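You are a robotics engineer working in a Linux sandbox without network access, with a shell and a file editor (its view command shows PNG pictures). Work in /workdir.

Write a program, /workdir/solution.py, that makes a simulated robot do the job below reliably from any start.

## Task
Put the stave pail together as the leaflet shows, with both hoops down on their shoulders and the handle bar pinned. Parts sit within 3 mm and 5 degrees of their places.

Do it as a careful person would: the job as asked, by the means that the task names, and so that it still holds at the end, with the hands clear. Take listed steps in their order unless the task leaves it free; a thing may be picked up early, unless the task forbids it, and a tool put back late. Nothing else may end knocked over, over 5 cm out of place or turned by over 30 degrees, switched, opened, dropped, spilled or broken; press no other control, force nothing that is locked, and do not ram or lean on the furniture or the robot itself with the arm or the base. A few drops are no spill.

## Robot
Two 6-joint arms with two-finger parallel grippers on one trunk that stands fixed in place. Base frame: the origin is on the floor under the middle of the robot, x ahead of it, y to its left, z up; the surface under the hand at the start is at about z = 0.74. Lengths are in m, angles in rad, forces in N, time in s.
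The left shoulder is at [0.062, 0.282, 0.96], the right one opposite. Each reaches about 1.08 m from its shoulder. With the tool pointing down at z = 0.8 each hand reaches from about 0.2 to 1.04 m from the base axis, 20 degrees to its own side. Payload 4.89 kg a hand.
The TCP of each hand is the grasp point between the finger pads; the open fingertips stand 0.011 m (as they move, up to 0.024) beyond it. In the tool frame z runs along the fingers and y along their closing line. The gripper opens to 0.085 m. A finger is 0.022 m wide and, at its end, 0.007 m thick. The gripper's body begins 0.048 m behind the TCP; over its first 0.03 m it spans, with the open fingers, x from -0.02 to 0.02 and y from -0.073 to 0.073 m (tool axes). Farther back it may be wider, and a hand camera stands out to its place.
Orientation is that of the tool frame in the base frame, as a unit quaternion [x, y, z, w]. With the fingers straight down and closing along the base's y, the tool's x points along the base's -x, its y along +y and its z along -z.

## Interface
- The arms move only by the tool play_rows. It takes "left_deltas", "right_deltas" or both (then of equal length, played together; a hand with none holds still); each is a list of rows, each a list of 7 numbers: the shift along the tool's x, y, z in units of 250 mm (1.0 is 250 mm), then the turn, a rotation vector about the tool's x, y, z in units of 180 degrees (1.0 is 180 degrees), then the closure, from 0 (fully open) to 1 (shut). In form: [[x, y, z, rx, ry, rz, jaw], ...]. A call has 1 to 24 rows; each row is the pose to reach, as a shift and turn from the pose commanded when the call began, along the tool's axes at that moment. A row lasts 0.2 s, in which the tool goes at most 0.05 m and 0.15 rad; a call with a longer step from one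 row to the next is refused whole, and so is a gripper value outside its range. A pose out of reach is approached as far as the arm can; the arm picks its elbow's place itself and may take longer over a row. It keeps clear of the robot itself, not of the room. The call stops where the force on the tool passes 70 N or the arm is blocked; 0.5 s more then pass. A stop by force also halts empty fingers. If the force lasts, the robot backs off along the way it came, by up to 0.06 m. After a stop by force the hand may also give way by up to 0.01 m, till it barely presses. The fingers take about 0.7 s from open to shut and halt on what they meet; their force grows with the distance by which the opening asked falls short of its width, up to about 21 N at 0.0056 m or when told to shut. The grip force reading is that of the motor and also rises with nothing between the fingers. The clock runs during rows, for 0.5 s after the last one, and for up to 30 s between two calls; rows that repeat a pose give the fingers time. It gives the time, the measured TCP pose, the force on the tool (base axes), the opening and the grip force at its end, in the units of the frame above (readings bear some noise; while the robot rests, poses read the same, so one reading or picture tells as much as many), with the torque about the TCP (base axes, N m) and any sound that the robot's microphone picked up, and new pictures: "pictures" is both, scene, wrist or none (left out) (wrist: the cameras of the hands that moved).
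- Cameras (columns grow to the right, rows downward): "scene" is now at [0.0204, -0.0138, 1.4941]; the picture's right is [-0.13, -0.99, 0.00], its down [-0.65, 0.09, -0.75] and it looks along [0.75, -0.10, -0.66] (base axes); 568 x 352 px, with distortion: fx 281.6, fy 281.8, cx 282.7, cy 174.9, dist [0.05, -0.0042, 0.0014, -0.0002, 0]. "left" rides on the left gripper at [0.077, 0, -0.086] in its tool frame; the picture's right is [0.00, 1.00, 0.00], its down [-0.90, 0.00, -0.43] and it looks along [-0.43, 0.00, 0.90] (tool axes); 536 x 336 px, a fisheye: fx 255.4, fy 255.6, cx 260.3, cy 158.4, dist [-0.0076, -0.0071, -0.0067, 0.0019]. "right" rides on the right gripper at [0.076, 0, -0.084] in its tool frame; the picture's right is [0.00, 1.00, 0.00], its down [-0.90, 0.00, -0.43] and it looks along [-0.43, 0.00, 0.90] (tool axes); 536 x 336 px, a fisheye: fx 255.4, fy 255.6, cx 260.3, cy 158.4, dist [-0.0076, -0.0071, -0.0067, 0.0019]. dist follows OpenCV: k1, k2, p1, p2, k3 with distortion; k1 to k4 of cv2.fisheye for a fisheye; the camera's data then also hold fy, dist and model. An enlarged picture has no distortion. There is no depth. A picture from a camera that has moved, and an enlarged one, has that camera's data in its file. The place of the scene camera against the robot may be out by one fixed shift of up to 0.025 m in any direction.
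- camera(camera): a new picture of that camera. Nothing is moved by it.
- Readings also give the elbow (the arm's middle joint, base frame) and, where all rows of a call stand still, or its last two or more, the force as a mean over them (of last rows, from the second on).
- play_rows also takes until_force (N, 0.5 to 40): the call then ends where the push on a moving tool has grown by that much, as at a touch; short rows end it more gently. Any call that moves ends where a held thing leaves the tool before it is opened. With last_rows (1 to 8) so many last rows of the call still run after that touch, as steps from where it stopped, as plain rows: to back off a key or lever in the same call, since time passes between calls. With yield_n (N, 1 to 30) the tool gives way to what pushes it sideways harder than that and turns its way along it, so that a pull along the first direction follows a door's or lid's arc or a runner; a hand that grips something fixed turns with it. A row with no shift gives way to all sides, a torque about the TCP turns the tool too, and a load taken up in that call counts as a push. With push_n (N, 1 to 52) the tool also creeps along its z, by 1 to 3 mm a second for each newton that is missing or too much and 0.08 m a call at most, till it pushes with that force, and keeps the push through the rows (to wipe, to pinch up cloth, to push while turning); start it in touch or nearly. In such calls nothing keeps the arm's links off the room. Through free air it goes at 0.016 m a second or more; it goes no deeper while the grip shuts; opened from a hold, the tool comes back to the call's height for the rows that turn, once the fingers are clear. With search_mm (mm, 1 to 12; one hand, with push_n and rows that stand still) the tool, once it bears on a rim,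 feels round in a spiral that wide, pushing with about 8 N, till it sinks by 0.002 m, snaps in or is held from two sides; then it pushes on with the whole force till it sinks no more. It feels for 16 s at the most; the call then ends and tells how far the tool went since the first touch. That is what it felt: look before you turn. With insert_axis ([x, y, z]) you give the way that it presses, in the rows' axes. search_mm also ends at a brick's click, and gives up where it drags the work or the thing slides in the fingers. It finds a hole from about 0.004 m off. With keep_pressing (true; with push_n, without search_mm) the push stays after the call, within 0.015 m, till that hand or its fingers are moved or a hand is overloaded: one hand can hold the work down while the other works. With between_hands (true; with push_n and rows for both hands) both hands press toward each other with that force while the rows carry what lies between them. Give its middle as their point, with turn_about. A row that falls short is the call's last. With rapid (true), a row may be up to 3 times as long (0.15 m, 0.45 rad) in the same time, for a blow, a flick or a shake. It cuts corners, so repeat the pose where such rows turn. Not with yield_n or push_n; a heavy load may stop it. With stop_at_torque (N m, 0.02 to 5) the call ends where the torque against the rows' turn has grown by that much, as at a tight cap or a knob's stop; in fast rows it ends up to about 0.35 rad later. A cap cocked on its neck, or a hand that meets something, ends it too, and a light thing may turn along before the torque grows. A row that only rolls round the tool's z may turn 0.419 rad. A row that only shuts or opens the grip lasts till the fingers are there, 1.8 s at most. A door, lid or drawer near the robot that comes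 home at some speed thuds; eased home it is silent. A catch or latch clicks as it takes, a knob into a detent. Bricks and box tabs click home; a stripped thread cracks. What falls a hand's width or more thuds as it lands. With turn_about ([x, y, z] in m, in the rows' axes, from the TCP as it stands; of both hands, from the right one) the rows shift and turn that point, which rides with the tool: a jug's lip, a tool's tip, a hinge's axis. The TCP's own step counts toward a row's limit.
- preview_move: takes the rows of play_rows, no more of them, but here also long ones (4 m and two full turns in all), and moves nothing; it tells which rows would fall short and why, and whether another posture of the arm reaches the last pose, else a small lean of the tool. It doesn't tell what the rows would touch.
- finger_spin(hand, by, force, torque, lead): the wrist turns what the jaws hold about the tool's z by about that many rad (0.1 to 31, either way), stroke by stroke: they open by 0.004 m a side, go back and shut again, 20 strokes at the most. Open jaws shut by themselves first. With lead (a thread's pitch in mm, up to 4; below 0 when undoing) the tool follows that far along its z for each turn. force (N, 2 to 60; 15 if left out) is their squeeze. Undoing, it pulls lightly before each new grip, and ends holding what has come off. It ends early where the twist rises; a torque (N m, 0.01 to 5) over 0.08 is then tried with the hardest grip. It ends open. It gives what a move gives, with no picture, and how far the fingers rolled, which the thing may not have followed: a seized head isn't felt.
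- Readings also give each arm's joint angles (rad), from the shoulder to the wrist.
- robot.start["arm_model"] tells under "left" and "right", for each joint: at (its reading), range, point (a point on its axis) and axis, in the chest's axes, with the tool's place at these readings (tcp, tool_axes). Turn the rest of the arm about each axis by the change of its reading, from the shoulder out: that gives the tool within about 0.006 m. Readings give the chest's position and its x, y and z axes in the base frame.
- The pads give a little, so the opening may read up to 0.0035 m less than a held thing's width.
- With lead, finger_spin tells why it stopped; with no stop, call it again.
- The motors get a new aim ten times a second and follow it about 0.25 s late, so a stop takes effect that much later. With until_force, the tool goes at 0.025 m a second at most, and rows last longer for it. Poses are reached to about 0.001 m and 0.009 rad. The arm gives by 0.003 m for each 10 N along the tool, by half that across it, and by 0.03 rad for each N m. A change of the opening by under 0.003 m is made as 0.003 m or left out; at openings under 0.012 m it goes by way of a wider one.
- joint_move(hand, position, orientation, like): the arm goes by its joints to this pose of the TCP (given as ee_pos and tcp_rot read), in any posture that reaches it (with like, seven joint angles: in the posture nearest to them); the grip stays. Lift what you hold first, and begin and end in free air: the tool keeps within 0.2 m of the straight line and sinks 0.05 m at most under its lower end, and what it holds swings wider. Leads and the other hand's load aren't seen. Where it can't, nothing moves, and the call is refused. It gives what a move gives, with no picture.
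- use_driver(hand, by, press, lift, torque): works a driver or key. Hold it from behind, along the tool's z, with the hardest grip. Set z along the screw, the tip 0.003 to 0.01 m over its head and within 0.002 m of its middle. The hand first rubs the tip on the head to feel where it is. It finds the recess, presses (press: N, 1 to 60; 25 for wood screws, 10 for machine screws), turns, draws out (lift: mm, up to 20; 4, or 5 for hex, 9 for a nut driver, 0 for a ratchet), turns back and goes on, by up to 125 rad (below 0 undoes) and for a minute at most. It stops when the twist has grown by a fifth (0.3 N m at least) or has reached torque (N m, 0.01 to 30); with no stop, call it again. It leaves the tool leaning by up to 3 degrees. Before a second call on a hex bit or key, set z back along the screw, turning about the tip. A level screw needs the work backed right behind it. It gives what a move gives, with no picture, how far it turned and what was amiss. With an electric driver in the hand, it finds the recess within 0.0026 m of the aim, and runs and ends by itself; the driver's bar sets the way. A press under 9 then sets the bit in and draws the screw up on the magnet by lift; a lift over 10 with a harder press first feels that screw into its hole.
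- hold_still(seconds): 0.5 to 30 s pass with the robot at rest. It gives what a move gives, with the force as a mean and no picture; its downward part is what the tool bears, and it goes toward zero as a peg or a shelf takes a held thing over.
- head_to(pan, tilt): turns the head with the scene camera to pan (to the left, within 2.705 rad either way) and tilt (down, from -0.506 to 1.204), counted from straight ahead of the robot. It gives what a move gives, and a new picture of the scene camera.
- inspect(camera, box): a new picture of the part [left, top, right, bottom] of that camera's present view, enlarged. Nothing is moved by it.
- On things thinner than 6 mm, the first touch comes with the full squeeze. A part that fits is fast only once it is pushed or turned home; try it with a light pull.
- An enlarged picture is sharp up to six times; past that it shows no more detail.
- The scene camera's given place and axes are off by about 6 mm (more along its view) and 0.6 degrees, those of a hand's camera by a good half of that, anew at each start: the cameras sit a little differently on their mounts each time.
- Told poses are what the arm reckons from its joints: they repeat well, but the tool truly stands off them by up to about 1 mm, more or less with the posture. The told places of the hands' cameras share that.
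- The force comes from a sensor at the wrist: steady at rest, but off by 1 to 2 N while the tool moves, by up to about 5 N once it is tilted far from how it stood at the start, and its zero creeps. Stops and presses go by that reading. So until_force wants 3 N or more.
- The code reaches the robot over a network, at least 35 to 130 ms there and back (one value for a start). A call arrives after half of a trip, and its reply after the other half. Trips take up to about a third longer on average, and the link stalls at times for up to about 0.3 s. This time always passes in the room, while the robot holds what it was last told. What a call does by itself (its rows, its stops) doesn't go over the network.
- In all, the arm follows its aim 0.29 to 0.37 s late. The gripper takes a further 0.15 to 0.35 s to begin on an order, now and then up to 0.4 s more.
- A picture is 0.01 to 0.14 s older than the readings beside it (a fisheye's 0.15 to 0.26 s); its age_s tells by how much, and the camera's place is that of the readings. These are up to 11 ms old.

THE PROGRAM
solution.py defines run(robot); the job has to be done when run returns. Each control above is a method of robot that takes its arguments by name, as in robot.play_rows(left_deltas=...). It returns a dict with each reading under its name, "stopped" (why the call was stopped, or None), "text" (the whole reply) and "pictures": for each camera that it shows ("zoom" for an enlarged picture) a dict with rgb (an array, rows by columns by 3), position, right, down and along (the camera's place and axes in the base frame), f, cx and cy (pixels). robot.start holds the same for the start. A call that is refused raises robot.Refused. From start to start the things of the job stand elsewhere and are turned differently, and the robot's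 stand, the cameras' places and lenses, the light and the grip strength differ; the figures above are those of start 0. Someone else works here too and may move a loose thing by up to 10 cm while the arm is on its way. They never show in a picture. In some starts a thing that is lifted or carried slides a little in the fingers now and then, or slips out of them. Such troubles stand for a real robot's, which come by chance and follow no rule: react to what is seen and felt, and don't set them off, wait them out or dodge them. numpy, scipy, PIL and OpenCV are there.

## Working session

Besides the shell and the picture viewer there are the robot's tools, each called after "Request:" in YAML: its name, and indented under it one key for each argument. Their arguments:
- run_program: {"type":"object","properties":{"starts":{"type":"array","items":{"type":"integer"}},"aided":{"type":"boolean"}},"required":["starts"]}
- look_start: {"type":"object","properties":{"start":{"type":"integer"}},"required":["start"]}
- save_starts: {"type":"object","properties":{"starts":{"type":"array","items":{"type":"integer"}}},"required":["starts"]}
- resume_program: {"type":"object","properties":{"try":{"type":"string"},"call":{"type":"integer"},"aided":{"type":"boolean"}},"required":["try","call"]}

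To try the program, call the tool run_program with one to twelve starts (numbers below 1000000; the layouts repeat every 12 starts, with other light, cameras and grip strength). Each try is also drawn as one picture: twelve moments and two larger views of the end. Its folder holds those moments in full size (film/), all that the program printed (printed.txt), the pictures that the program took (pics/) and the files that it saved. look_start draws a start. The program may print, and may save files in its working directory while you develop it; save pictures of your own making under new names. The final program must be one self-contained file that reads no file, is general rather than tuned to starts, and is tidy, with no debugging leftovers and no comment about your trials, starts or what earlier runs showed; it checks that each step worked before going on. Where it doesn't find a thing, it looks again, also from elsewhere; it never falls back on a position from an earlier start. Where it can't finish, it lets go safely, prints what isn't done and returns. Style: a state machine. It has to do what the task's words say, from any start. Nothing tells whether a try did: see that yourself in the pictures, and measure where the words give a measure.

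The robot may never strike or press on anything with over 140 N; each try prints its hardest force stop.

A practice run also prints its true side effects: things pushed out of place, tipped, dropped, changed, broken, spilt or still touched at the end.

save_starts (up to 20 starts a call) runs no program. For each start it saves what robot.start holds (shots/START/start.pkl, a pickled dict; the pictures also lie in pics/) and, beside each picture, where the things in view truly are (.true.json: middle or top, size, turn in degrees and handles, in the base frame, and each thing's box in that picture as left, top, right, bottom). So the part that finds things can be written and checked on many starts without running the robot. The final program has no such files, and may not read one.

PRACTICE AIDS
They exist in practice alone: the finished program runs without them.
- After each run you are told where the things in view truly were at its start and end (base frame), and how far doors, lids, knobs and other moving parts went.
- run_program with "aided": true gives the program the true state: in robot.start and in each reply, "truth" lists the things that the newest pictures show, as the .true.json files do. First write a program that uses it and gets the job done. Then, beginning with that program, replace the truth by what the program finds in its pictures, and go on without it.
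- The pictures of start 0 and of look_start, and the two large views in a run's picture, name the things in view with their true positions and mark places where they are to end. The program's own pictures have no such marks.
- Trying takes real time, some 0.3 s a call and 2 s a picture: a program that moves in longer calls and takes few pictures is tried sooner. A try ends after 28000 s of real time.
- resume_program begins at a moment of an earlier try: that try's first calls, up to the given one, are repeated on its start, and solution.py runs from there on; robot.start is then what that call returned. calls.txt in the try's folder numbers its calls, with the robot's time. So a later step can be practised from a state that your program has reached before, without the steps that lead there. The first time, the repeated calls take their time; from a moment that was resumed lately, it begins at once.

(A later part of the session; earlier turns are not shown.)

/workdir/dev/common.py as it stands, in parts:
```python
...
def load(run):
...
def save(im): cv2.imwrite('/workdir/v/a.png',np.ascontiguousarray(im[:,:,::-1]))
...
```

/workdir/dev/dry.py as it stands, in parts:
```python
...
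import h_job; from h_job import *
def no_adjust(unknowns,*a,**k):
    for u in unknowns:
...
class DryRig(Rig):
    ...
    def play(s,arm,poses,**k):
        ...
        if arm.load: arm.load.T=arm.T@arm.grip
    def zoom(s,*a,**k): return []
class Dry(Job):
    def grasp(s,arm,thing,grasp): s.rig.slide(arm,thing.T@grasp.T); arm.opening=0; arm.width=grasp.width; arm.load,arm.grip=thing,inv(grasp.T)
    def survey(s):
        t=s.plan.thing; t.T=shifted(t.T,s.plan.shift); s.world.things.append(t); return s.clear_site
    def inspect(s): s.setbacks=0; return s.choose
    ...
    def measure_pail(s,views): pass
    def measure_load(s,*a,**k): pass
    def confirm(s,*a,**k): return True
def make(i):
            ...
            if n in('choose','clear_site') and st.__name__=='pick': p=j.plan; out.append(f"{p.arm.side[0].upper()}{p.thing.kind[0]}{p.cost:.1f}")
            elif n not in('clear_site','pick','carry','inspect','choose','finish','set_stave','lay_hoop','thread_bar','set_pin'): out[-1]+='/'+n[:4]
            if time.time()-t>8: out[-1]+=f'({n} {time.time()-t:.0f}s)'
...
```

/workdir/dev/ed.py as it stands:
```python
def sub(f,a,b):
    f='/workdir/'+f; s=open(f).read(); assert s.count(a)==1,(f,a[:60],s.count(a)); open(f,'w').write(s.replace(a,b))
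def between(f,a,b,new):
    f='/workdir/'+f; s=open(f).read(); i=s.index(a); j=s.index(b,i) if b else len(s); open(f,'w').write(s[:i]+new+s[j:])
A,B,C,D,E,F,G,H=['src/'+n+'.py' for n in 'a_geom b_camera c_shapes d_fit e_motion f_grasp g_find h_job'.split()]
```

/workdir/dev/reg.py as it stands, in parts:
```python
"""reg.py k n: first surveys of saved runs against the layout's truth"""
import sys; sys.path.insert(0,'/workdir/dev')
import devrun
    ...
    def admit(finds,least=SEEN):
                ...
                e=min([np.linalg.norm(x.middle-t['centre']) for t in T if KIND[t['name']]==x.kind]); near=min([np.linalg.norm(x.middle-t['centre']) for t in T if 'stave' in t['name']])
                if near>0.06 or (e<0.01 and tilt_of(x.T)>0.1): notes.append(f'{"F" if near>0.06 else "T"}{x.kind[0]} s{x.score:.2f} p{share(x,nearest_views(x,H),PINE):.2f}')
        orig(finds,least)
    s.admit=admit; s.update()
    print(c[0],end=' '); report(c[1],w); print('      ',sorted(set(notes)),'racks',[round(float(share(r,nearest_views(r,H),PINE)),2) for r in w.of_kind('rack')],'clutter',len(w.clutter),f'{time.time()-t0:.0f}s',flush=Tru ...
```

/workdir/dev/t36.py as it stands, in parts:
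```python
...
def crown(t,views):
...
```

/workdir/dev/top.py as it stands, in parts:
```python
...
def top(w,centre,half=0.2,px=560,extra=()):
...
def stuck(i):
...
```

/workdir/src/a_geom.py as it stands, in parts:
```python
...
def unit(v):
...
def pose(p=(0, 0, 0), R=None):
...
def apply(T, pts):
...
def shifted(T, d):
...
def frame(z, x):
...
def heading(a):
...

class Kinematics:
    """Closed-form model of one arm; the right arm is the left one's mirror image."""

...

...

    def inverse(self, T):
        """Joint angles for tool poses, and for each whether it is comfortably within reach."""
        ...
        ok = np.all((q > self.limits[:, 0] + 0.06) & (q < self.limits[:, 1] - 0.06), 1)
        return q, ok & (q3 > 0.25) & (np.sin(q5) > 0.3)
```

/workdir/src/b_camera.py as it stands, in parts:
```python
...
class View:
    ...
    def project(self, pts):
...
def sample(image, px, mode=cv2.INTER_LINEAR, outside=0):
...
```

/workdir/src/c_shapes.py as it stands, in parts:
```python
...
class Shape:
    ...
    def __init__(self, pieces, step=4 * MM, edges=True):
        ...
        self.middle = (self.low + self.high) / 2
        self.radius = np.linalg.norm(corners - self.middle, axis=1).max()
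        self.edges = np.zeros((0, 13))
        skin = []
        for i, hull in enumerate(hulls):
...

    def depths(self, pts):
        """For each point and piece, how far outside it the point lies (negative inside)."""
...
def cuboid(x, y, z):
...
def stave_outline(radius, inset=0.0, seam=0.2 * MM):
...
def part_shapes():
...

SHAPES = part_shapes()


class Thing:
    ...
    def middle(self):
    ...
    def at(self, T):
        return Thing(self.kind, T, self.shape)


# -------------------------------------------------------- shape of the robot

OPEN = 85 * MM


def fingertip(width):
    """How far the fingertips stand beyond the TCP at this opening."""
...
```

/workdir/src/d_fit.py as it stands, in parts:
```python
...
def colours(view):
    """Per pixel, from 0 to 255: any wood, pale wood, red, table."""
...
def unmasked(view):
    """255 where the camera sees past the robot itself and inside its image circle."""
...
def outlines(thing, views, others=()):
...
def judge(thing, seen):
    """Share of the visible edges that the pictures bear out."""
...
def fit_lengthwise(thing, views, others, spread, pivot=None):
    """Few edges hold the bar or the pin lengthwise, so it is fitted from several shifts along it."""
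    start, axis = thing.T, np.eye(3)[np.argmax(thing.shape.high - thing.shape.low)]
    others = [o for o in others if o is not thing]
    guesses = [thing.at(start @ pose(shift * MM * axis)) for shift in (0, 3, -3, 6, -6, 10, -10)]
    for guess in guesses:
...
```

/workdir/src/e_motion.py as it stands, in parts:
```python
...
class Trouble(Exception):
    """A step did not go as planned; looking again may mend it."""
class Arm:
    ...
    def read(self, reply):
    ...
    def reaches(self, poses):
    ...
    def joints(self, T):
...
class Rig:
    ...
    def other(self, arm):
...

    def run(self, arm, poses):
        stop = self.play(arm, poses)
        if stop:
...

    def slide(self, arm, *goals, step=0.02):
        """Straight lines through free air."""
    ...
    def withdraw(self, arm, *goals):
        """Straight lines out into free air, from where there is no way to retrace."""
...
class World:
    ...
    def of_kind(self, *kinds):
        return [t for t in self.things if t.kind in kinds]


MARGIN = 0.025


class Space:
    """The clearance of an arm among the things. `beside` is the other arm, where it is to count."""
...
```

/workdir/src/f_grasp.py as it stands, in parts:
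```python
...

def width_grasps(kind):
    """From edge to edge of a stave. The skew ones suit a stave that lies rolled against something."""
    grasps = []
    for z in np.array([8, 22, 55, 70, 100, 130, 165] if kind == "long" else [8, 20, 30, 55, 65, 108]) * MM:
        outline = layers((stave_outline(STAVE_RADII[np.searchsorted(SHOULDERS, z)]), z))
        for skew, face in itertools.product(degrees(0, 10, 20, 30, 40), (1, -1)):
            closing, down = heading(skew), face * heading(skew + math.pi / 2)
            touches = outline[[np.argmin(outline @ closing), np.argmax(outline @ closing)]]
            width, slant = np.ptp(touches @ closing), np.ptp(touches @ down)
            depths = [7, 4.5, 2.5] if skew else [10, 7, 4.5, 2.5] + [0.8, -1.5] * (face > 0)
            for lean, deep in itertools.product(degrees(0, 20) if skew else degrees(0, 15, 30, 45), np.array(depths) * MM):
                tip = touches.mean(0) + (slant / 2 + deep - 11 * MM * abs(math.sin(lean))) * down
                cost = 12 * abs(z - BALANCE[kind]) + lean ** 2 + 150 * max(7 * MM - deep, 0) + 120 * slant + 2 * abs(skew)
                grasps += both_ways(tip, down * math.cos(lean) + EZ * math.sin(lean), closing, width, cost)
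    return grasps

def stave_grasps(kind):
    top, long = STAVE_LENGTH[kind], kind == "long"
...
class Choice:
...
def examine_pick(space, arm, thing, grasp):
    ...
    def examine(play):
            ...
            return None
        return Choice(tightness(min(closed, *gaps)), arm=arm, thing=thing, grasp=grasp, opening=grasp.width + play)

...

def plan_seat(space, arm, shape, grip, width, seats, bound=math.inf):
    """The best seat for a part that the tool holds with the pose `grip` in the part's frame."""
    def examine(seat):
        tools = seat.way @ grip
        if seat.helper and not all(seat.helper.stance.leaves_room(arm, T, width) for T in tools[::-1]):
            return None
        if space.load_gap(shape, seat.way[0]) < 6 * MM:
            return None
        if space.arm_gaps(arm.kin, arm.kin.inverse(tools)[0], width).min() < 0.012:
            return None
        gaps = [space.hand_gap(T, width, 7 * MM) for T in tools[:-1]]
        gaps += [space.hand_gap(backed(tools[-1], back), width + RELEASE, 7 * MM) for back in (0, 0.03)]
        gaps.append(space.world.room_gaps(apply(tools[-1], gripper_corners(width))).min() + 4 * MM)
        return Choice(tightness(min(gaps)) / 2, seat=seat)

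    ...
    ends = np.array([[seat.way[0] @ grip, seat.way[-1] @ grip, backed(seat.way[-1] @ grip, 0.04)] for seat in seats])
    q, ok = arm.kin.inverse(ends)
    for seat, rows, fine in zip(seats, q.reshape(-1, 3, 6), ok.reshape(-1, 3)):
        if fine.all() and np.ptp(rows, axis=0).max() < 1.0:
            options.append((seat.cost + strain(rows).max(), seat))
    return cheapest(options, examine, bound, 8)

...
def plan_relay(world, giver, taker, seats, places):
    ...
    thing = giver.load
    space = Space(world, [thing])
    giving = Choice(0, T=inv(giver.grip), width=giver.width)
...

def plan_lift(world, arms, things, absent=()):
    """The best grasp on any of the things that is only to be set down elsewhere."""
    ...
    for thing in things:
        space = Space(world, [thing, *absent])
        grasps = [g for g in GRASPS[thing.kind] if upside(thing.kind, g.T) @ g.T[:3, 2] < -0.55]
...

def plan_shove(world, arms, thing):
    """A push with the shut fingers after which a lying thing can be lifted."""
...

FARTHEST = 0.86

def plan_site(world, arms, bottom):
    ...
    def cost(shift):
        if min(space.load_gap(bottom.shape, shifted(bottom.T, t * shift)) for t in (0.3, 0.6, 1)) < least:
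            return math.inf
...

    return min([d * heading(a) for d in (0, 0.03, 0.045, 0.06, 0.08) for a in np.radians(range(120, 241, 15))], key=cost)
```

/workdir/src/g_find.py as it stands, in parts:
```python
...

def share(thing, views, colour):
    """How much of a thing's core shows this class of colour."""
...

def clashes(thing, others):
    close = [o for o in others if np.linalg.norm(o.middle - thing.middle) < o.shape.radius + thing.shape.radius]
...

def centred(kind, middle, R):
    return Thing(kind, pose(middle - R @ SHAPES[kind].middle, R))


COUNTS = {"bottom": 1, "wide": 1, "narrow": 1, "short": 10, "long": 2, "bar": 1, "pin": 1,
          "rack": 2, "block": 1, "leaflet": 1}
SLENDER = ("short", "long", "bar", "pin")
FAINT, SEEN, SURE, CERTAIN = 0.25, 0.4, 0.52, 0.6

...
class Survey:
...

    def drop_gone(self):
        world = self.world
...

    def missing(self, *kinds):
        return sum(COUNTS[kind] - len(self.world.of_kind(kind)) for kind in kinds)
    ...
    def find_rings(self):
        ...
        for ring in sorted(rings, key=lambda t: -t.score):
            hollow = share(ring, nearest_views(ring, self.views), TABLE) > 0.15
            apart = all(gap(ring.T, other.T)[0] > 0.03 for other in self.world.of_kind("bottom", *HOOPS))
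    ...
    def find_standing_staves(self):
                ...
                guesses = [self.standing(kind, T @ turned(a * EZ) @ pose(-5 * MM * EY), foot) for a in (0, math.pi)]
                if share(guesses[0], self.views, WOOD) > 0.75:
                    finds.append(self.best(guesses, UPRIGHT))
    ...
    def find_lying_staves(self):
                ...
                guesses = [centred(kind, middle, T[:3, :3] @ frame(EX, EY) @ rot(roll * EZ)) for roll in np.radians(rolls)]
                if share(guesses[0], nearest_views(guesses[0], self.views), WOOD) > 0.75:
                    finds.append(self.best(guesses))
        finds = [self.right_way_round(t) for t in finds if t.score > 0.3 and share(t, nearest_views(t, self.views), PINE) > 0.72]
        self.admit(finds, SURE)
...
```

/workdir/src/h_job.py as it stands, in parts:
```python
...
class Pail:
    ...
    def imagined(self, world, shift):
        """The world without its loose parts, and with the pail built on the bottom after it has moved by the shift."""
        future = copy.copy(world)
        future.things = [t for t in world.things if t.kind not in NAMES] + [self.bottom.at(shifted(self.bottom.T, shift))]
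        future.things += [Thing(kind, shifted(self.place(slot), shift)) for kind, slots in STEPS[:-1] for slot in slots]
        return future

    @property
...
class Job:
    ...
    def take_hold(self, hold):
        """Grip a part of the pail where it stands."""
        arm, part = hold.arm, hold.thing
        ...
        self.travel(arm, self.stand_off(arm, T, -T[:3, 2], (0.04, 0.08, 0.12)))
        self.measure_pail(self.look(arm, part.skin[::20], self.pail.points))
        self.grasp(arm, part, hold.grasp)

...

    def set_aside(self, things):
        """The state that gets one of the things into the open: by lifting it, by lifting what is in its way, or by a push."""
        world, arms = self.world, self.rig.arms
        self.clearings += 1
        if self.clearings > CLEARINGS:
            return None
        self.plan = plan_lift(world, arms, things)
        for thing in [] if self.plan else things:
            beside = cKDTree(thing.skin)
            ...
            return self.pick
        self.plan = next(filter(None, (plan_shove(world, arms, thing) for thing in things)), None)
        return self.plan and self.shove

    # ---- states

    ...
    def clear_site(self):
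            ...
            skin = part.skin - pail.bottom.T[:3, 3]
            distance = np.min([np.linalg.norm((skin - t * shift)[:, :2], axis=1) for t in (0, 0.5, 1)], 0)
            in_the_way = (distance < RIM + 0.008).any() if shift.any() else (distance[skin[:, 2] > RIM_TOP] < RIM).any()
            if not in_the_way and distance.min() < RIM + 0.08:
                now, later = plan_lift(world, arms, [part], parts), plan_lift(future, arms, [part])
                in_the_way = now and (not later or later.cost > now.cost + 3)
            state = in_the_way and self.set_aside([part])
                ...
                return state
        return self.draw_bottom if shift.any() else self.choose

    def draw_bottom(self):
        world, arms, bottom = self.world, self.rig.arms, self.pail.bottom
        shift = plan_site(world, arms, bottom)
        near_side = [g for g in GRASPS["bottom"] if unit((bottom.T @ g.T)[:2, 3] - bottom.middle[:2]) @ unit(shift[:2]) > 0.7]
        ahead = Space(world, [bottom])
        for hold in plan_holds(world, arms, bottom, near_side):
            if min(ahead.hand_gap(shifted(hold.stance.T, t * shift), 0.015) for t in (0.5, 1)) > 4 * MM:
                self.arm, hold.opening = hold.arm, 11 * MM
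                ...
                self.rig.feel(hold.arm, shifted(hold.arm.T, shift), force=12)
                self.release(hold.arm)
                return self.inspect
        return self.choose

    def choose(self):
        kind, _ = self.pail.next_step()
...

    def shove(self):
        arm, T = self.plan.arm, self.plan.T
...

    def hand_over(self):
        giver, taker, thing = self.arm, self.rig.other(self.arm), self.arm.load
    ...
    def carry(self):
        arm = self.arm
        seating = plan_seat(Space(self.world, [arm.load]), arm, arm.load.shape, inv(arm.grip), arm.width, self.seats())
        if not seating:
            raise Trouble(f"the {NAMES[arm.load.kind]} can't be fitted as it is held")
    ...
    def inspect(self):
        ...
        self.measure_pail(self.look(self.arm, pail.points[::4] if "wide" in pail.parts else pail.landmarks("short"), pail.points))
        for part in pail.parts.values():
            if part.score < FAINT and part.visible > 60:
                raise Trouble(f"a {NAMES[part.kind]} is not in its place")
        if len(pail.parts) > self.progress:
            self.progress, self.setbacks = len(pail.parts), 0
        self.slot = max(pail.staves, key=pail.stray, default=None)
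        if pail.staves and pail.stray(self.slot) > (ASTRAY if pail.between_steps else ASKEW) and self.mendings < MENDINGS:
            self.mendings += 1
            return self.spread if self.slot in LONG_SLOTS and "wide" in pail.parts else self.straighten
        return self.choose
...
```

```bash
cd /workdir; cat > /tmp/p.py <<'E'
import sys,re; sys.path.insert(0,'/workdir/dev')
from ed import *
# shapes
sub(G,'''def centred(kind, middle, R):
    return Thing(kind, pose(middle - R @ SHAPES[kind].middle, R))


''','')
sub(C,'''        return Thing(self.kind, T, self.shape)

''','''        return Thing(self.kind, T, self.shape)


def centred(kind, middle, R):
    return Thing(kind, pose(middle - R @ SHAPES[kind].middle, R))

''')
sub(C,'''        self.radius = np.linalg.norm(corners - self.middle, axis=1).max()
''','''        self.radius = np.linalg.norm(corners - self.middle, axis=1).max()
        self.axis = np.eye(3)[np.argmax(self.high - self.low)]
''')
sub(D,'''    start, axis = thing.T, np.eye(3)[np.argmax(thing.shape.high - thing.shape.low)]
    others = [o for o in others if o is not thing]
    guesses = [thing.at(start @ pose(shift * MM * axis))''','''    start, others = thing.T, [o for o in others if o is not thing]
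    guesses = [thing.at(start @ pose(shift * MM * thing.shape.axis))''')
# grasps
between(F,'def width_grasps','def stave_grasps','''def width_grasps(kind):
    """From edge to edge of a stave."""
    grasps = []
    for z in np.array([8, 22, 55, 70, 100, 130, 165] if kind == "long" else [8, 20, 30, 55, 65, 108]) * MM:
        corner = max(stave_outline(STAVE_RADII[np.searchsorted(SHOULDERS, z)]), key=lambda point: point[0])
        for face, lean in itertools.product((1, -1), degrees(0, 15, 30, 45)):
            for deep in np.array([10, 7, 4.5, 2.5] + [0.8, -1.5] * (face > 0)) * MM:
                tip = [0, corner[1] + face * (deep - 11 * MM * abs(math.sin(lean))), z]
                cost = 12 * abs(z - BALANCE[kind]) + lean ** 2 + 150 * max(7 * MM - deep, 0)
                grasps += both_ways(tip, face * EY * math.cos(lean) + EZ * math.sin(lean), EX, 2 * corner[0], cost)
    return grasps


''')
between(F,'def plan_shove','FARTHEST = ','''def laid_flat(world, thing):
    """The pose of a lying thing once it has nothing under it but the table."""
    up = thing.T[:3, :3] @ upside(thing.kind, inv(thing.T) @ pose(R=DOWN))
    flat = centred(thing.kind, thing.middle, rot(math.acos(min(up[2], 1)) * unit(np.cross(up, EZ))) @ thing.T[:3, :3])
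    return shifted(flat.T, (world.table_z - flat.skin[:, 2].min()) * EZ)


def plan_drag(world, arms, thing):
    """A press with the shut fingers, and a pull, that bring a lying thing to where it can be lifted."""
    space, flat, axis = Space(world, [thing]), laid_flat(world, thing), thing.T[:3, :3] @ thing.shape.axis
    near = space.points[space.tree.query_ball_point(thing.middle, 0.22)]
    overlap = lambda shift: (thing.shape.depths(apply(inv(shifted(thing.T, shift)), near)).min(1) < -MM).sum()
    bearing, at_first = math.atan2(axis[1], axis[0]), overlap(0 * EZ)

    def press(T, along, R):
        spot = pose(apply(T, thing.shape.middle + along * thing.shape.axis), R)
        skin = apply(T, thing.shape.skin)
        under = np.all(np.abs(apply(inv(spot), skin)[:, :2]) < [12 * MM, 8 * MM], 1)
        return pose([*spot[:2, 3], skin[under, 2].max(initial=world.table_z) + fingertip(0.0)], R)

    @functools.lru_cache(maxsize=None)
    def outcome(a, length):
        end = shifted(flat, length * heading(a))
        free = all(overlap(d * heading(a)) <= at_first + 4 for d in np.arange(0.006, length, 0.006))
        return free and space.load_gap(thing.shape, end) > 6 * MM and plan_lift(world, arms, [thing.at(end)], [thing])

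    def examine(option):
        arm, along, R, a, length = option
        T, shift = press(thing.T, along, R), length * heading(a)
        poses = [shifted(T, up * EZ) for up in (0.05, 0.02, 0)] + [shifted(press(flat, along, R), t * shift) for t in (0.6, 1)]
        if not outcome(a, length) or not arm.reaches(poses):
            return None
        if space.arm_gaps(arm.kin, arm.kin.inverse(poses)[0], 0.0).min() < 0.012:
            return None
        clearance = min(space.hand_gap(T, 0.0, 7 * MM) for T in poses + [shifted(T, t * shift) for t in (0.15, 0.35)])
        return Choice(tightness(clearance) + outcome(a, length).cost, arm=arm, thing=thing, T=T, shift=shift)

    options = []
    for arm, along, k in itertools.product(arms, np.array([0, 0.3, -0.3, 0.6, -0.6]) * thing.shape.radius, range(4)):
        R = rot((bearing + k * math.pi / 2) * EZ) @ DOWN
        posture = strain(arm.joints(pose(thing.middle, R))) + 0.5 * (k % 2)
        for a, length in itertools.product(np.arange(12) * math.pi / 6, (0.04, 0.07, 0.11)):
            cost = posture + 10 * length + abs(along) * (5 + 60 * abs(math.sin(a)))
            options.append((cost, (arm, along, R, bearing + a, length)))
    return cheapest(options, examine, patience=60) if abs(axis[2]) < 0.4 else None


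''')
sub(F,'FARTHEST = 0.86','FARTHEST = 0.845')
sub(F,'for d in (0, 0.03, 0.045, 0.06, 0.08) for a','for d in (0, 0.03, 0.045, 0.06, 0.08, 0.1, 0.125, 0.15) for a')
sub(F,'for t in (0.3, 0.6, 1)) < least','for t in (0.25, 0.5, 0.75, 1)) < least')
# hysteresis
sub(F,'''def plan_seat(space, arm, shape, grip, width, seats, bound=math.inf):
    """The best seat for a part that the tool holds with the pose `grip` in the part's frame."""''','''def plan_seat(space, arm, shape, grip, width, seats, slack=0.0):
    """The best seat for a part that the tool holds with the pose `grip` in the part's frame. `slack` eases the margins."""''')
sub(F,'leaves_room(arm, T, width) for T in tools[::-1]','leaves_room(arm, T, width, 3 * MM - slack) for T in tools[::-1]')
sub(F,'seat.way[0]) < 6 * MM:','seat.way[0]) < 6 * MM - slack:')
sub(F,'''width).min() < 0.012:
            return None
        gaps = [space''','''width).min() < 0.012 - slack:
            return None
        gaps = [space''')
sub(F,'Choice(tightness(min(gaps)) / 2, seat=seat)','Choice(tightness(min(gaps) + slack / 2) / 2, seat=seat)')
sub(F,'''    q, ok = arm.kin.inverse(ends)
    for seat''','''    q, ok = arm.kin.inverse(ends, LEAST_BEND - 40 * slack)
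    for seat''')
sub(F,'return cheapest(options, examine, bound, 8)','return cheapest(options, examine, patience=8)')
sub(A,'def inverse(self, T):','def inverse(self, T, least_bend=LEAST_BEND):')
sub(A,'(q3 > 0.25)','(q3 > least_bend)')
sub(A,'''class Kinematics:''','''LEAST_BEND = 0.25


class Kinematics:''')
sub(H,'''        seating = plan_seat(Space(self.world, [arm.load]), arm, arm.load.shape, inv(arm.grip), arm.width, self.seats())
''','''        plan = functools.partial(plan_seat, Space(self.world, [arm.load]), arm, arm.load.shape, inv(arm.grip), arm.width, self.seats())
        seating = plan() or plan(slack=2 * MM)
''')
# drag state
sub(H,'by lifting what is in its way, or by a push."""','by lifting what is in its way, or by dragging it."""')
sub(H,'''        self.plan = next(filter(None, (plan_shove(world, arms, thing) for thing in things)), None)
        return self.plan and self.shove''','''        self.plan = next(filter(None, (plan_drag(world, arms, thing) for thing in things)), None)
        return self.plan and self.drag''')
between(H,'    def shove(self):','    def hand_over','''    def drag(self):
        arm, thing = self.plan.arm, self.plan.thing
        self.make_room(arm)
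        self.rig.set_jaws(arm, 0.0)
        self.travel(arm, self.stand_off(arm, self.plan.T, EZ, (0.06, 0.1, 0.14)))
        planned = thing.middle
        self.measure_loose(arm, thing)
        T = shifted(self.plan.T, thing.middle - planned)
        self.rig.slide(arm, shifted(T, 0.03 * EZ), shifted(T, 0.015 * EZ))
        if not self.rig.feel(arm, shifted(T, -6 * MM * EZ), force=3, step=0.002):
            raise Trouble(f"the fingers do not come down on the {NAMES[thing.kind]}")
        self.rig.run(arm, straight([arm.T, shifted(arm.T, self.plan.shift)], 0.004), push_n=4)
        self.world.things.remove(thing)
        self.rig.withdraw(arm, self.stand_off(arm, arm.T, EZ, (0.06, 0.1, 0.14)))
        return self.survey

''')
sub(E,'''    def run(self, arm, poses):
        stop = self.play(arm, poses)''','''    def run(self, arm, poses, **options):
        stop = self.play(arm, poses, **options)''')
# site
sub(H,'''                self.release(hold.arm)
                return self.inspect
''','''                self.release(hold.arm)
                self.measure_pail(self.look(hold.arm, self.pail.points))
                return self.clear_site
''')
sub(H,'return self.draw_bottom if shift.any() else self.choose','return self.draw_bottom if shift.any() and self.clearings < CLEARINGS else self.choose')
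sub(H,'''        shift = plan_site(world, arms, bottom)
        near_side''','''        shift = plan_site(world, arms, bottom)
        self.clearings += 1
        near_side''')
sub(H,'for t in (0, 0.5, 1)], 0)','for t in np.linspace(0, 1, 5)], 0)')
sub(H,'0.015) for t in (0.5, 1)) > 4','0.015) for t in (0.25, 0.5, 0.75, 1)) > 4')
# presence
sub(H,'''        for part in pail.parts.values():
            if part.score < FAINT and part.visible > 60:
                raise Trouble(f"a {NAMES[part.kind]} is not in its place")
        if len(pail.parts) > self.progress:
            self.progress, self.setbacks = len(pail.parts), 0
''','''        if len(pail.parts) > self.progress:
            self.progress, self.setbacks = len(pail.parts), 0
        for part in pail.parts.values():
            if part.score < FAINT and part.visible > 90:
                raise Trouble(f"a {NAMES[part.kind]} is not in its place")
''')
between(G,'def share(thing','def clashes','''def crown(stave):
    """Points inside the top of a stave."""
    return apply(stave.T, cuboid(np.linspace(-11, 11, 5) * MM, (5 * MM,), STAVE_LENGTH[stave.kind] - np.array([5, 9, 13]) * MM))


def share(points, views, colour):
    """How much of what lies at the points shows this class of colour."""
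    pixels = [(v, v.project(points)) for v in views]
    shown = [sample(colours(v), px)[sample(unmasked(v), px) > 250, colour] for v, px in pixels]
    return np.concatenate(shown + [[0]]).mean() / 255


''')
between(G,'    def drop_gone','    def missing','''    def share(self, thing, colour, points=core):
        return share(points(thing), nearest_views(thing, self.views), colour)

    def is_there(self, thing):
        judge(thing, outlines(thing, nearest_views(thing, self.views), self.world.things))
        if thing.kind in STAVE_LENGTH and thing in self.joined:
            return thing.visible < 60 or self.share(thing, PINE, crown) > 0.65
        return thing.visible < 60 or thing.score > (SURE if thing.kind in SLENDER and thing not in self.joined else FAINT)

    def drop_gone(self):
        self.calibrate()
        self.world.things = list(filter(self.is_there, self.world.things))

''')
sub(G,'share(ring, nearest_views(ring, self.views), TABLE)','self.share(ring, TABLE)')
sub(G,'share(guesses[0], self.views, WOOD)','share(core(guesses[0]), self.views, WOOD)')
sub(G,'share(guesses[0], nearest_views(guesses[0], self.views), WOOD)','self.share(guesses[0], WOOD)')
sub(G,'share(t, nearest_views(t, self.views), PINE)','self.share(t, PINE)')
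E
python /tmp/p.py; sed -i 's/share(x,nearest_views(x,H),PINE)/share(core(x),nearest_views(x,H),PINE)/; s/share(r,nearest_views(r,H),PINE)/share(core(r),nearest_views(r,H),PINE)/' dev/reg.py
python - <<'E'
import re
s=open('/workdir/dev/dry.py').read()
s=s.replace("t=s.plan.thing; t.T=shifted(t.T,s.plan.shift); s.world","t=s.plan.thing; t.T=shifted(laid_flat(s.world,t),s.plan.shift); s.world")
s=s.replace("    def zoom(s,*a,**k): return []","    def zoom(s,*a,**k): return []\n    def feel(s,arm,*g,force=4,step=0.005):\n        s.play(arm,straight([arm.T,*g],step)); return force==3")
s=s.replace("    def confirm(s,*a,**k): return True","    def measure_loose(s,*a): pass\n    def measure_bar(s): pass\n    def is_down(s): return True\n    def seat_bar(s):\n        h=s.rig.other(s.arm); s.rig.slide(s.arm,s.goal(2)); s.let_go(); s.release(h); return s.inspect")
s=s.replace("'thread_bar','set_pin'","'thread_bar','set_pin','seat_bar'")
open('/workdir/dev/dry.py','w').write(s)
E
time dev/dryall
```

```text
0  Lp0.1/park Ll1.7 Rl6.9/hand Rs0.4 Ls0.4 Ls1.1 Rs1.1 Ls1.5 Ls0.4 Ls0.5 Ls1.1 Rs5.4/hand Rs6.8/hand Lw0.8 Rn0.8 Lb1.0 Lp1.4 cpu 41 motion 409
1  Ls0.0/park/draw Rl1.7 Rl6.1/hand Ls0.5 Rs0.6 Ls1.1 Ls1.3 Rs2.0 Ls0.4 Rs0.8 Rs1.4 Ls1.7 Rs1.1(choose 10s)/park Rs6.2/hand Lw0.8 Rn0.8 Lb1.1 Rp0.9 cpu 56 motion 430
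2  Ll1.7 Ll8.7/hand Ls0.4 Ls0.4 Rs1.0 Rs1.1 Ls1.5 Ls0.4 Rs0.4 Ls1.1 Ls1.1 Rs2.4 Lw0.8 Rn0.8 Lb1.1 Rp1.3 cpu 39 motion 372
3  Ll0.5/park Ls0.0/park Lp0.7/park Ll5.9/hand Rl8.0/hand Ls0.4 Rs0.5 Ls1.1 Ls1.1 Ls1.5 Rs0.4 Ls0.4 Ls1.4 Ls1.9 Ls6.5/hand Lw0.8 Rn0.8 Lb3.4 Lp1.0 cpu 48 motion 456
4  Ll6.4/hand !! choose: no long stave can be reached cpu 6 motion 33
5  Ll6.6/hand Ll6.7/hand Rs0.4 Ls0.4 Ls1.1 Ls1.1 Ls1.5 Rs0.3 Ls0.4 Rs1.0 Rs1.1 Rs1.5 Lw0.8 Rn0.8 Rb5.0/hand Rp1.3 cpu 37 motion 357
6  Rp0.5/park Rl6.0/hand !! choose: no long stave can be reached cpu 12 motion 46
7  Lp0.1/park/draw Rl6.6/hand/drag/surv Ll6.5/hand Rs0.5 Ls0.5 Rs1.2 Ls1.3 Rs2.1 Ls0.4 Ls0.4 Ls1.1 Rs2.1 Rs7.1/hand Rw0.8 Rn0.8 Rb5.0/hand Lp1.0 cpu 53 motion 468
8  Rl1.7 Ll6.4/hand Rs0.4 Ls0.4 Ls1.1 Ls1.1 Ls1.5 Rs0.4 Ls0.4 Rs1.1 Rs1.2 Rs5.6/hand Lw0.8 Rn0.8 Lb2.0 Rp1.0 cpu 36 motion 358
9  Rl6.0/hand Ll6.1/hand Ls0.4 Rs0.5 Ls1.1 Ls1.2 Ls1.7 Rs0.4 Ls0.4 Rs1.1 Ls1.5 Rs7.6/hand Lw0.8 Rn0.8 Lb1.1 Rp3.4 cpu 43 motion 414
10  Ll1.9 Rl6.2/hand Rs0.4 Ls0.4 Ls1.1 Rs1.1 Ls1.5 Ls0.4 Rs0.4 Ls1.1 Ls1.1 Ls2.1 Lw0.8 Rn0.8 Lb1.1 Lp2.3 cpu 35 motion 357
11  Rl6.3(choose 9s)/hand Ll7.2/hand Ls0.4 Ls0.4 Ls1.1 Ls1.1 Rs1.5 Rs0.4 Ls0.4 Rs1.1 Rs1.1 Ls1.5 Lw0.8 Rn0.8 Rb5.0/hand Lp1.2 cpu 47 motion 389
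real	3m48.828s
user	6m58.080s
sys	0m0.997s
```

```bash
cd /workdir; cat dev/top.py; cat > dev/t37.py <<'E'
import sys; sys.path.insert(0,'/workdir/dev')
from dry import *
from top import top
ims=[]
for i in (4,6,7):
    j=make(i); w=j.world
    t=[t for t in w.of_kind('long') if 0.5<t.T[2,1]<0.95][0]
    print(i,t.middle,t.T[:3,:3].round(2).tolist())
    ims.append(top(w,t.middle,0.2,400))
save(np.hstack(ims))
E
python dev/t37.py
```

```text
from dry import *
def top(w,centre,half=0.2,px=560,extra=()):
    im=np.full((px,px,3),(100,122,106),np.uint8); f=lambda p:np.round((centre[[1,0]]+half-p[...,[1,0]])/(2*half)*px).astype(np.int32)
    pieces=[(apply(t.T,p),t) for t in w.things for p in t.shape.pieces]
    for P,t in sorted(pieces,key=lambda a:a[0][:,2].max() if a[1].kind!='leaflet' else 0):
        col={'short':(235,200,130),'long':(255,235,160),'pin':(220,40,40),'leaflet':(250,250,250)}.get(t.kind,(170,110,60)); h=cv2.convexHull(f(P)); cv2.fillConvexPoly(im,h,col); cv2.polylines(im,[h],True,(60,40,20))
    for p in f(w.clutter): cv2.circle(im,tuple(map(int,p)),1,(0,0,255))
    for P in extra: cv2.polylines(im,[cv2.convexHull(f(P))],True,(0,0,0))
    for t in w.of_kind('short','long'): cv2.putText(im,f'{(t.skin[:,2].max()-0.74)*1000:.0f}',tuple(map(int,f(t.middle))),0,0.4,(0,0,160),1)
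    return im
def stuck(i):
    j=make(i); K,P=pickle.load(open(f'/tmp/stuck{i}.pkl','rb'))
    for t,(k,T) in zip(j.world.things,K): t.T=T
    j.pail.parts={k:j.world.things[n] for k,n in P.items()}; return j
if __name__=='__main__':
    ims=[]
    for i in map(int,sys.argv[1].split(',')):
        j=stuck(i); kind,free=j.pail.next_step(); L=[t for t in j.world.of_kind(kind) if t not in j.pail.members]
        print(i,kind,free,j.pail.bottom.T[:2,3].round(2),[(t.middle.round(3).tolist(),round(t.T[2,1],2),covered(Space(j.world,[t]),t)) for t in L])
        im=top(j.world,(L[0].middle+j.pail.bottom.middle)/2 if i==1 else L[0].middle,0.32 if i==1 else 0.16); cv2.putText(im,str(i),(3,14),0,0.5,(255,255,0),1); ims.append(im)
    sheet(ims,'/workdir/v/a.png',3)
4 [ 0.7381 -0.265   0.7552] [[0.87, 0.5, -0.04], [-0.03, -0.03, -1.0], [-0.5, 0.87, -0.01]]
6 [0.7966 0.142  0.757 ] [[0.19, 0.18, -0.97], [-0.7, -0.66, -0.26], [-0.69, 0.73, 0.0]]
7 [0.8731 0.2692 0.757 ] [[0.81, 0.59, -0.05], [-0.04, -0.02, -1.0], [-0.59, 0.81, 0.01]]
```

View /workdir/v/a.png

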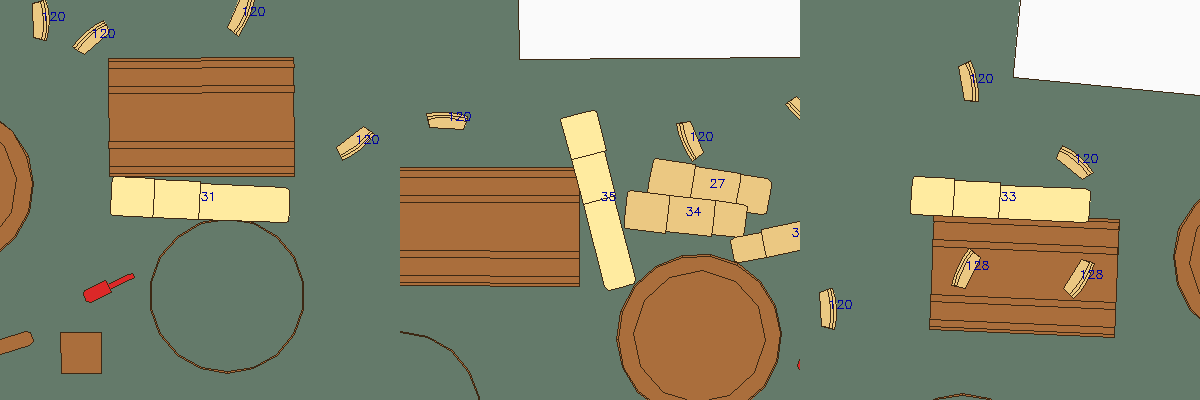

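```bash
cd /workdir; cat > /tmp/p.py <<'E'
import sys,re; sys.path.insert(0,'/workdir/dev')
from ed import *
sub(E,'''        return [t for t in self.things if t.kind in kinds]
''','''        return [t for t in self.things if t.kind in kinds]

    def changed(self, gone=(), come=()):
        world = copy.copy(self)
        world.things = [t for t in self.things if t not in gone] + list(come)
        return world
''')
sub(H,'''        future = copy.copy(world)
        future.things = [t for t in world.things if t.kind not in NAMES] + [self.bottom.at(shifted(self.bottom.T, shift))]
        future.things += [Thing(kind, shifted(self.place(slot), shift)) for kind, slots in STEPS[:-1] for slot in slots]
        return future
''','''        built = [Thing(kind, shifted(self.place(slot), shift)) for kind, slots in STEPS[:-1] for slot in slots]
        return world.changed(world.of_kind(*NAMES), built + [self.bottom.at(shifted(self.bottom.T, shift))])
''')
sub(F,'def plan_lift(world, arms, things, absent=()):','def plan_lift(world, arms, things):')
sub(F,'space = Space(world, [thing, *absent])','space = Space(world, [thing])')
sub(F,'plan_lift(world, arms, [thing.at(end)], [thing])','plan_lift(world.changed([thing]), arms, [thing.at(end)])')
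sub(F,'''def plan_drag(world, arms, thing):
    """A press with the shut fingers, and a pull, that bring a lying thing to where it can be lifted."""
    space, flat, axis = Space(world, [thing]), laid_flat(world, thing), thing.T[:3, :3] @ thing.shape.axis
''','''def plan_drag(world, arms, thing):
    """A press with the shut fingers, and a pull, that bring a lying thing to where it can be lifted."""
    space, flat, axis = Space(world, [thing]), laid_flat(world, thing), thing.T[:3, :3] @ thing.shape.axis
    if thing.kind not in SLENDER or abs(axis[2]) > 0.4 or covered(space, thing):
        return None
''')
sub(F,'return cheapest(options, examine, patience=60) if abs(axis[2]) < 0.4 else None','return cheapest(options, examine, patience=60)')
sub(F,'arm=arm, thing=thing, T=T, shift=shift)','action="drag", arm=arm, thing=thing, T=T, shift=shift)')
sub(F,'Choice(tightness(min(closed, *gaps)), arm=arm,','Choice(tightness(min(closed, *gaps)), action="pick", arm=arm,')
sub(G,'SLENDER = ("short", "long", "bar", "pin")\n','')
sub(C,'SHAPES = part_shapes()\n','SHAPES = part_shapes()\nSLENDER = ("short", "long", "bar", "pin")\n')
between(F,'FARTHEST = ',None,'''def slides_freely(space, thing, shift):
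    least = min(space.load_gap(thing.shape, thing.T), 8 * MM)
    return all(space.load_gap(thing.shape, shifted(thing.T, t * shift)) >= least for t in (0.25, 0.5, 0.75, 1))


def plan_draw(world, arms, ring, shift):
    """A pinch on the rim of the bottom or of a hoop, by which it can be drawn along the table."""
    space = Space(world, [ring])
    leading = [g for g in GRASPS[ring.kind] if unit((ring.T @ g.T)[:2, 3] - ring.middle[:2]) @ unit(shift[:2]) > 0.7]
    for hold in plan_holds(world, arms, ring, leading):
        way = [shifted(hold.stance.T, t * shift) for t in (0.25, 0.5, 0.75, 1)]
        if hold.arm.reaches(way) and min(space.hand_gap(T, 0.015) for T in way) > 4 * MM:
            hold.action, hold.opening, hold.shift = "draw", 11 * MM, shift
            return hold
    return None


def first(plans):
    return next(filter(None, plans), None)


def plan_removal(world, arms, crowd, thing):
    """A way to lift one of the crowd round a thing, or to draw a hoop out from under it."""
    def draws(hoop):
        space, away = Space(world, [hoop, thing]), math.atan2(*(hoop.middle - thing.middle)[1::-1])
        shifts = [length * heading(away + a) for length in (0.07, 0.05, 0.03) for a in degrees(0, 20, 40)]
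        on_table = lambda point: np.all((point[:2] > world.table[0] + 0.05) & (point[:2] < world.table[1] - 0.05))
        return (plan_draw(world, arms, hoop, s) for s in shifts if on_table(hoop.middle + s) and slides_freely(space, hoop, s))

    return plan_lift(world, arms, crowd) or first(plan for hoop in crowd if hoop.kind in HOOPS for plan in draws(hoop))


def plan_clearing(world, arms, things, loose):
    """The first step toward getting one of the things into the open: on the thing itself, or on what is in its way."""
    def by(planner, thing):
        beside = cKDTree(thing.skin)
        crowd = [t for t in loose if t is not thing and beside.query(t.skin[::5])[0].min() < 0.08]
        plan = planner(world, arms, thing)
        if plan or not crowd or not planner(world.changed(crowd), arms, thing):
            return plan
        needed = [t for t in crowd if not planner(world.changed(set(crowd) - {t}), arms, thing)]
        return plan_removal(world, arms, needed or crowd, thing)

    lift = lambda world, arms, thing: plan_lift(world, arms, [thing])
    return plan_lift(world, arms, things) or first(by(planner, thing) for planner in (lift, plan_drag) for thing in things)


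FARTHEST = 0.845


def plan_site(world, arms, bottom):
    """The shift that brings the bottom to where both hands reach all round it."""
    space = Space(world, world.of_kind(*GRASPS))

    def cost(shift):
        reach = max(np.linalg.norm((bottom.middle + shift - arm.base)[:2]) for arm in arms)
        return 4 * max(reach - FARTHEST, 0) + np.linalg.norm(shift) + 0.03 * shift.any()

    shifts = [d * heading(a) for d in (0, 0.03, 0.045, 0.06, 0.08, 0.1, 0.125, 0.15) for a in np.radians(range(120, 241, 15))]
    return next(shift for shift in sorted(shifts, key=cost) if slides_freely(space, bottom, shift))
''')
between(H,'    def set_aside','    # ---- states','''    def set_aside(self, things):
        """The state that begins to get one of the things into the open, or None."""
        self.plan = self.clearings < CLEARINGS and plan_clearing(self.world, self.rig.arms, things, self.loose(*GRASPS))
        self.clearings += bool(self.plan)
        self.after_parking = self.clear_site
        return self.plan and getattr(self, self.plan.action)

''')
sub(H,'plan_lift(world, arms, [part], parts), plan_lift(future','plan_lift(world.changed(parts), arms, [part]), plan_lift(future')
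between(H,'        return self.draw_bottom if','    def choose','''        self.plan = shift.any() and self.clearings < CLEARINGS and plan_draw(world, arms, pail.bottom, shift)
        self.clearings += bool(self.plan)
        return self.draw if self.plan else self.choose

    def draw(self):
        arm = self.plan.arm
        self.make_room(arm)
        self.take_hold(self.plan)
        self.rig.feel(arm, shifted(arm.T, self.plan.shift), force=12)
        self.release(arm)
        return self.survey

''')
sub(H,'''        """Grip a part of the pail where it stands."""''','''        """Grip a part where it stands."""''')
sub(H,'''        self.measure_pail(self.look(arm, part.skin[::20], self.pail.points))
        self.grasp''','''        if part in self.pail.members:
            self.measure_pail(self.look(arm, part.skin[::20], self.pail.points))
        else:
            self.measure_loose(arm, part)
        self.grasp''')
E
python /tmp/p.py; python - <<'E'
s=open('/workdir/dev/dry.py').read()
s=s.replace("t=s.plan.thing; t.T=shifted(laid_flat(s.world,t),s.plan.shift); s.world.things.append(t); return s.clear_site","""t=s.plan.thing
        if s.plan.action=='drag': t.T=shifted(laid_flat(s.world,t),s.plan.shift); s.world.things.append(t)
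        elif t.kind in HOOPS:
            for x in s.loose('long','short'):
                if abs(x.T[2,2])<0.4 and np.linalg.norm(x.middle-t.middle)<0.2: x.T=shifted(laid_flat(s.world,x),unit(s.plan.shift)*0.002)
        return s.clear_site""")
s=s.replace("out[-1]+='/'+n[:4]","out[-1]+='/'+n[:4]+(str(mm_(j.plan.shift))+j.plan.thing.kind if n[:3]=='dra' else '')").replace("def no_adjust","mm_=lambda v:(v[:2]*1000).round().astype(int).tolist()\ndef no_adjust")
open('/workdir/dev/dry.py','w').write(s)
E
cd dev; export OMP_NUM_THREADS=1; (python dry.py 4,7,1 > /tmp/d1.txt 2>&1 & python dry.py 6,0 > /tmp/d2.txt 2>&1; wait); cat /tmp/d1.txt /tmp/d2.txt
```

```text
4  Ll6.4/hand Rn0.0(choose 10s)/park/drag[-34, 21]long/surv Rl5.9/hand Ls0.5 Rs0.5 Rs1.1 Rs1.1 Ls1.5 Rs0.3 Ls0.4 Rs1.1 Ls1.3 Rs2.1 Rw0.8 Rn0.8 Lb1.1 Rp1.4 cpu 53 motion 404
7  Lp0.1/park/draw[-30, 0]bottom/surv Rl6.6/hand/drag[22, 34]long/surv Ll6.5/hand Rs0.5 Ls0.5 Rs1.2 Ls1.3 Rs2.1 Ls0.4 Ls0.4 Ls1.1 Rs2.1 Rs7.1/hand Rw0.8 Rn0.8 Rb5.0/hand Lp1.0 cpu 47 motion 468
1  Ls0.0/park/draw[-58, -16]bottom/surv Rl1.7 Rl6.1/hand Ls0.5 Rs0.6 Ls1.1 Ls1.3 Rs2.0 Ls0.4 Rs0.8 Rs1.4 Ls1.7 Rs1.1(choose 12s)/park Rs6.2/hand Lw0.8 Rn0.8 Lb1.1 Rp0.9 cpu 52 motion 430
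6  Rp0.5/park Rl6.0/hand !! choose: no long stave can be reached cpu 15 motion 46
0  Lp0.1/park Ll1.7 Rl6.9/hand Rs0.4 Ls0.4 Ls1.1 Rs1.1 Ls1.5 Ls0.4 Ls0.5 Ls1.1 Rs5.4/hand Rs6.8/hand Lw0.8 Rn0.8 Lb1.0 Lp1.4 cpu 40 motion 409
```

```bash
cd /workdir; cat > dev/t38.py <<'E'
import sys; sys.path.insert(0,'/workdir/dev')
from top import *
j=stuck(6); w=j.world; arms=j.rig.arms; thing=j.loose('long')[0]
beside=cKDTree(thing.skin); crowd=[t for t in j.loose(*GRASPS) if t is not thing and beside.query(t.skin[::5])[0].min()<0.08]
print([(t.kind,t.middle.round(3)) for t in crowd], list(j.pail.parts))
w2=w.changed(crowd); space=Space(w2,[thing]); flat=laid_flat(w,thing); axis=thing.T[:3,2]
print(covered(space,thing))
near=space.points[space.tree.query_ball_point(thing.middle,0.22)]
overlap=lambda shift:(thing.shape.depths(apply(inv(shifted(thing.T,shift)),near)).min(1)<-MM).sum()
b=math.atan2(axis[1],axis[0])
for a in np.arange(12)*math.pi/6:
    print(heading(a+b).round(2),[int(overlap(d*heading(a+b))) for d in np.arange(0,0.07,0.006)],[round(space.load_gap(thing.shape,shifted(flat,l*heading(a+b)))*1000) for l in (0.04,0.07)],[bool(plan_lift(w2.changed([thing]),arms,[thing.at(shifted(flat,l*heading(a+b)))])) for l in (0.04,0.07)])
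E
OMP_NUM_THREADS=1 python dev/t38.py
```

```text
[('short', array([0.857, 0.053, 0.8  ])), ('short', array([0.781, 0.057, 0.758])), ('short', array([0.809, 0.033, 0.748]))] [0]
False
[-0.97 -0.26  0.  ] [1, 4, 12, 36, 63, 84, 103, 113, 136, 160, 181, 198] [0, 0] [False, False]
[-0.71 -0.71  0.  ] [1, 7, 30, 57, 79, 85, 109, 143, 157, 164, 180, 187] [1, 0] [False, False]
[-0.26 -0.97  0.  ] [1, 3, 28, 51, 72, 78, 108, 116, 124, 134, 148, 154] [1, 0] [False, False]
[ 0.26 -0.97  0.  ] [1, 0, 1, 22, 40, 60, 66, 61, 64, 64, 64, 61] [0, 0] [False, False]
[ 0.71 -0.71  0.  ] [1, 0, 0, 0, 0, 0, 0, 0, 0, 0, 0, 0] [7, 4] [True, True]
[ 0.97 -0.26  0.  ] [1, 0, 0, 0, 0, 0, 0, 0, 0, 0, 4, 10] [12, 1] [True, False]
[0.97 0.26 0.  ] [1, 1, 1, 1, 1, 1, 1, 1, 1, 1, 4, 9] [1, 0] [False, False]
[0.71 0.71 0.  ] [1, 3, 12, 22, 37, 53, 69, 79, 103, 112, 125, 129] [1, 0] [False, False]
[0.26 0.97 0.  ] [1, 10, 28, 57, 95, 128, 169, 190, 200, 187, 186, 172] [0, 0] [False, False]
[-0.26  0.97  0.  ] [1, 12, 38, 79, 124, 173, 222, 251, 252, 235, 226, 247] [0, 0] [False, False]
[-0.71  0.71  0.  ] [1, 10, 30, 59, 95, 131, 196, 237, 267, 266, 267, 264] [0, 0] [False, False]
[-0.97  0.26  0.  ] [1, 3, 12, 22, 43, 69, 91, 115, 136, 165, 167, 167] [0, 0] [False, False]
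```

```bash
cd /workdir; cat > /tmp/p.py <<'E'
import sys,re; sys.path.insert(0,'/workdir/dev')
from ed import *
sub(H,'in_the_way = now and (not later or later.cost > now.cost + 3)','in_the_way = not later or (now and later.cost > now.cost + 3)')
sub(F,'''    return plan_lift(world, arms, crowd) or first(plan for hoop in crowd if hoop.kind in HOOPS for plan in draws(hoop))
''','''    under = [t for t in crowd if t.kind in HOOPS and cKDTree(t.skin).query(thing.skin)[0].min() < 6 * MM]
    return first(plan for hoop in under for plan in draws(hoop)) or plan_lift(world, arms, crowd)
''')
sub(F,'"""A way to lift one of the crowd round a thing, or to draw a hoop out from under it."""','"""A way to draw a hoop out from under a thing, or else to lift one of the crowd round it."""')
sub(F,'return plan_removal(world, arms, needed or crowd, thing)','return plan_removal(world, arms, needed, thing) or plan_removal(world, arms, crowd, thing)')
E
python /tmp/p.py; cd dev; export OMP_NUM_THREADS=1; (python dry.py 4,0 > /tmp/d1.txt 2>&1 & python dry.py 6,3 > /tmp/d2.txt 2>&1; wait); cat /tmp/d1.txt /tmp/d2.txt
```

```text
4 (clear_site 12s)/draw[-67, -19]narrow/surv(clear_site 11s)/drag[-34, 21]long/surv Rl5.9/hand Ll6.4/hand Ls0.5 Rs0.5 Rs1.1 Rs1.1 Ls1.5 Rs0.3 Ls0.4 Rs1.1 Ls1.3 Rs2.1 Rw0.8 Rn0.8 Lb1.1 Rp1.4 cpu 57 motion 400
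0  Lp0.1/park Ll1.7 Rl6.9/hand Rs0.4 Ls0.4 Ls1.1 Rs1.1 Ls1.5 Ls0.4 Ls0.5 Ls1.1 Rs5.4/hand Rs6.8/hand Lw0.8 Rn0.8 Lb1.0 Lp1.4 cpu 38 motion 409
6  Ls0.0/park Rs0.0(clear_site 13s)/park Rs0.2(clear_site 31s)/park Rp0.5(clear_site 33s)/park(clear_site 27s) Rl6.0/hand !! choose: no long stave can be reached cpu 121 motion 96
3  Ll0.5/park Ls0.0/park Lp0.7/park Ll5.9/hand Rl8.0/hand Ls0.4 Rs0.5 Ls1.1 Ls1.1 Ls1.5 Rs0.4 Ls0.4 Ls1.4 Ls1.9 Ls6.5/hand Lw0.8 Rn0.8 Lb3.4 Lp1.0 cpu 45 motion 456
```

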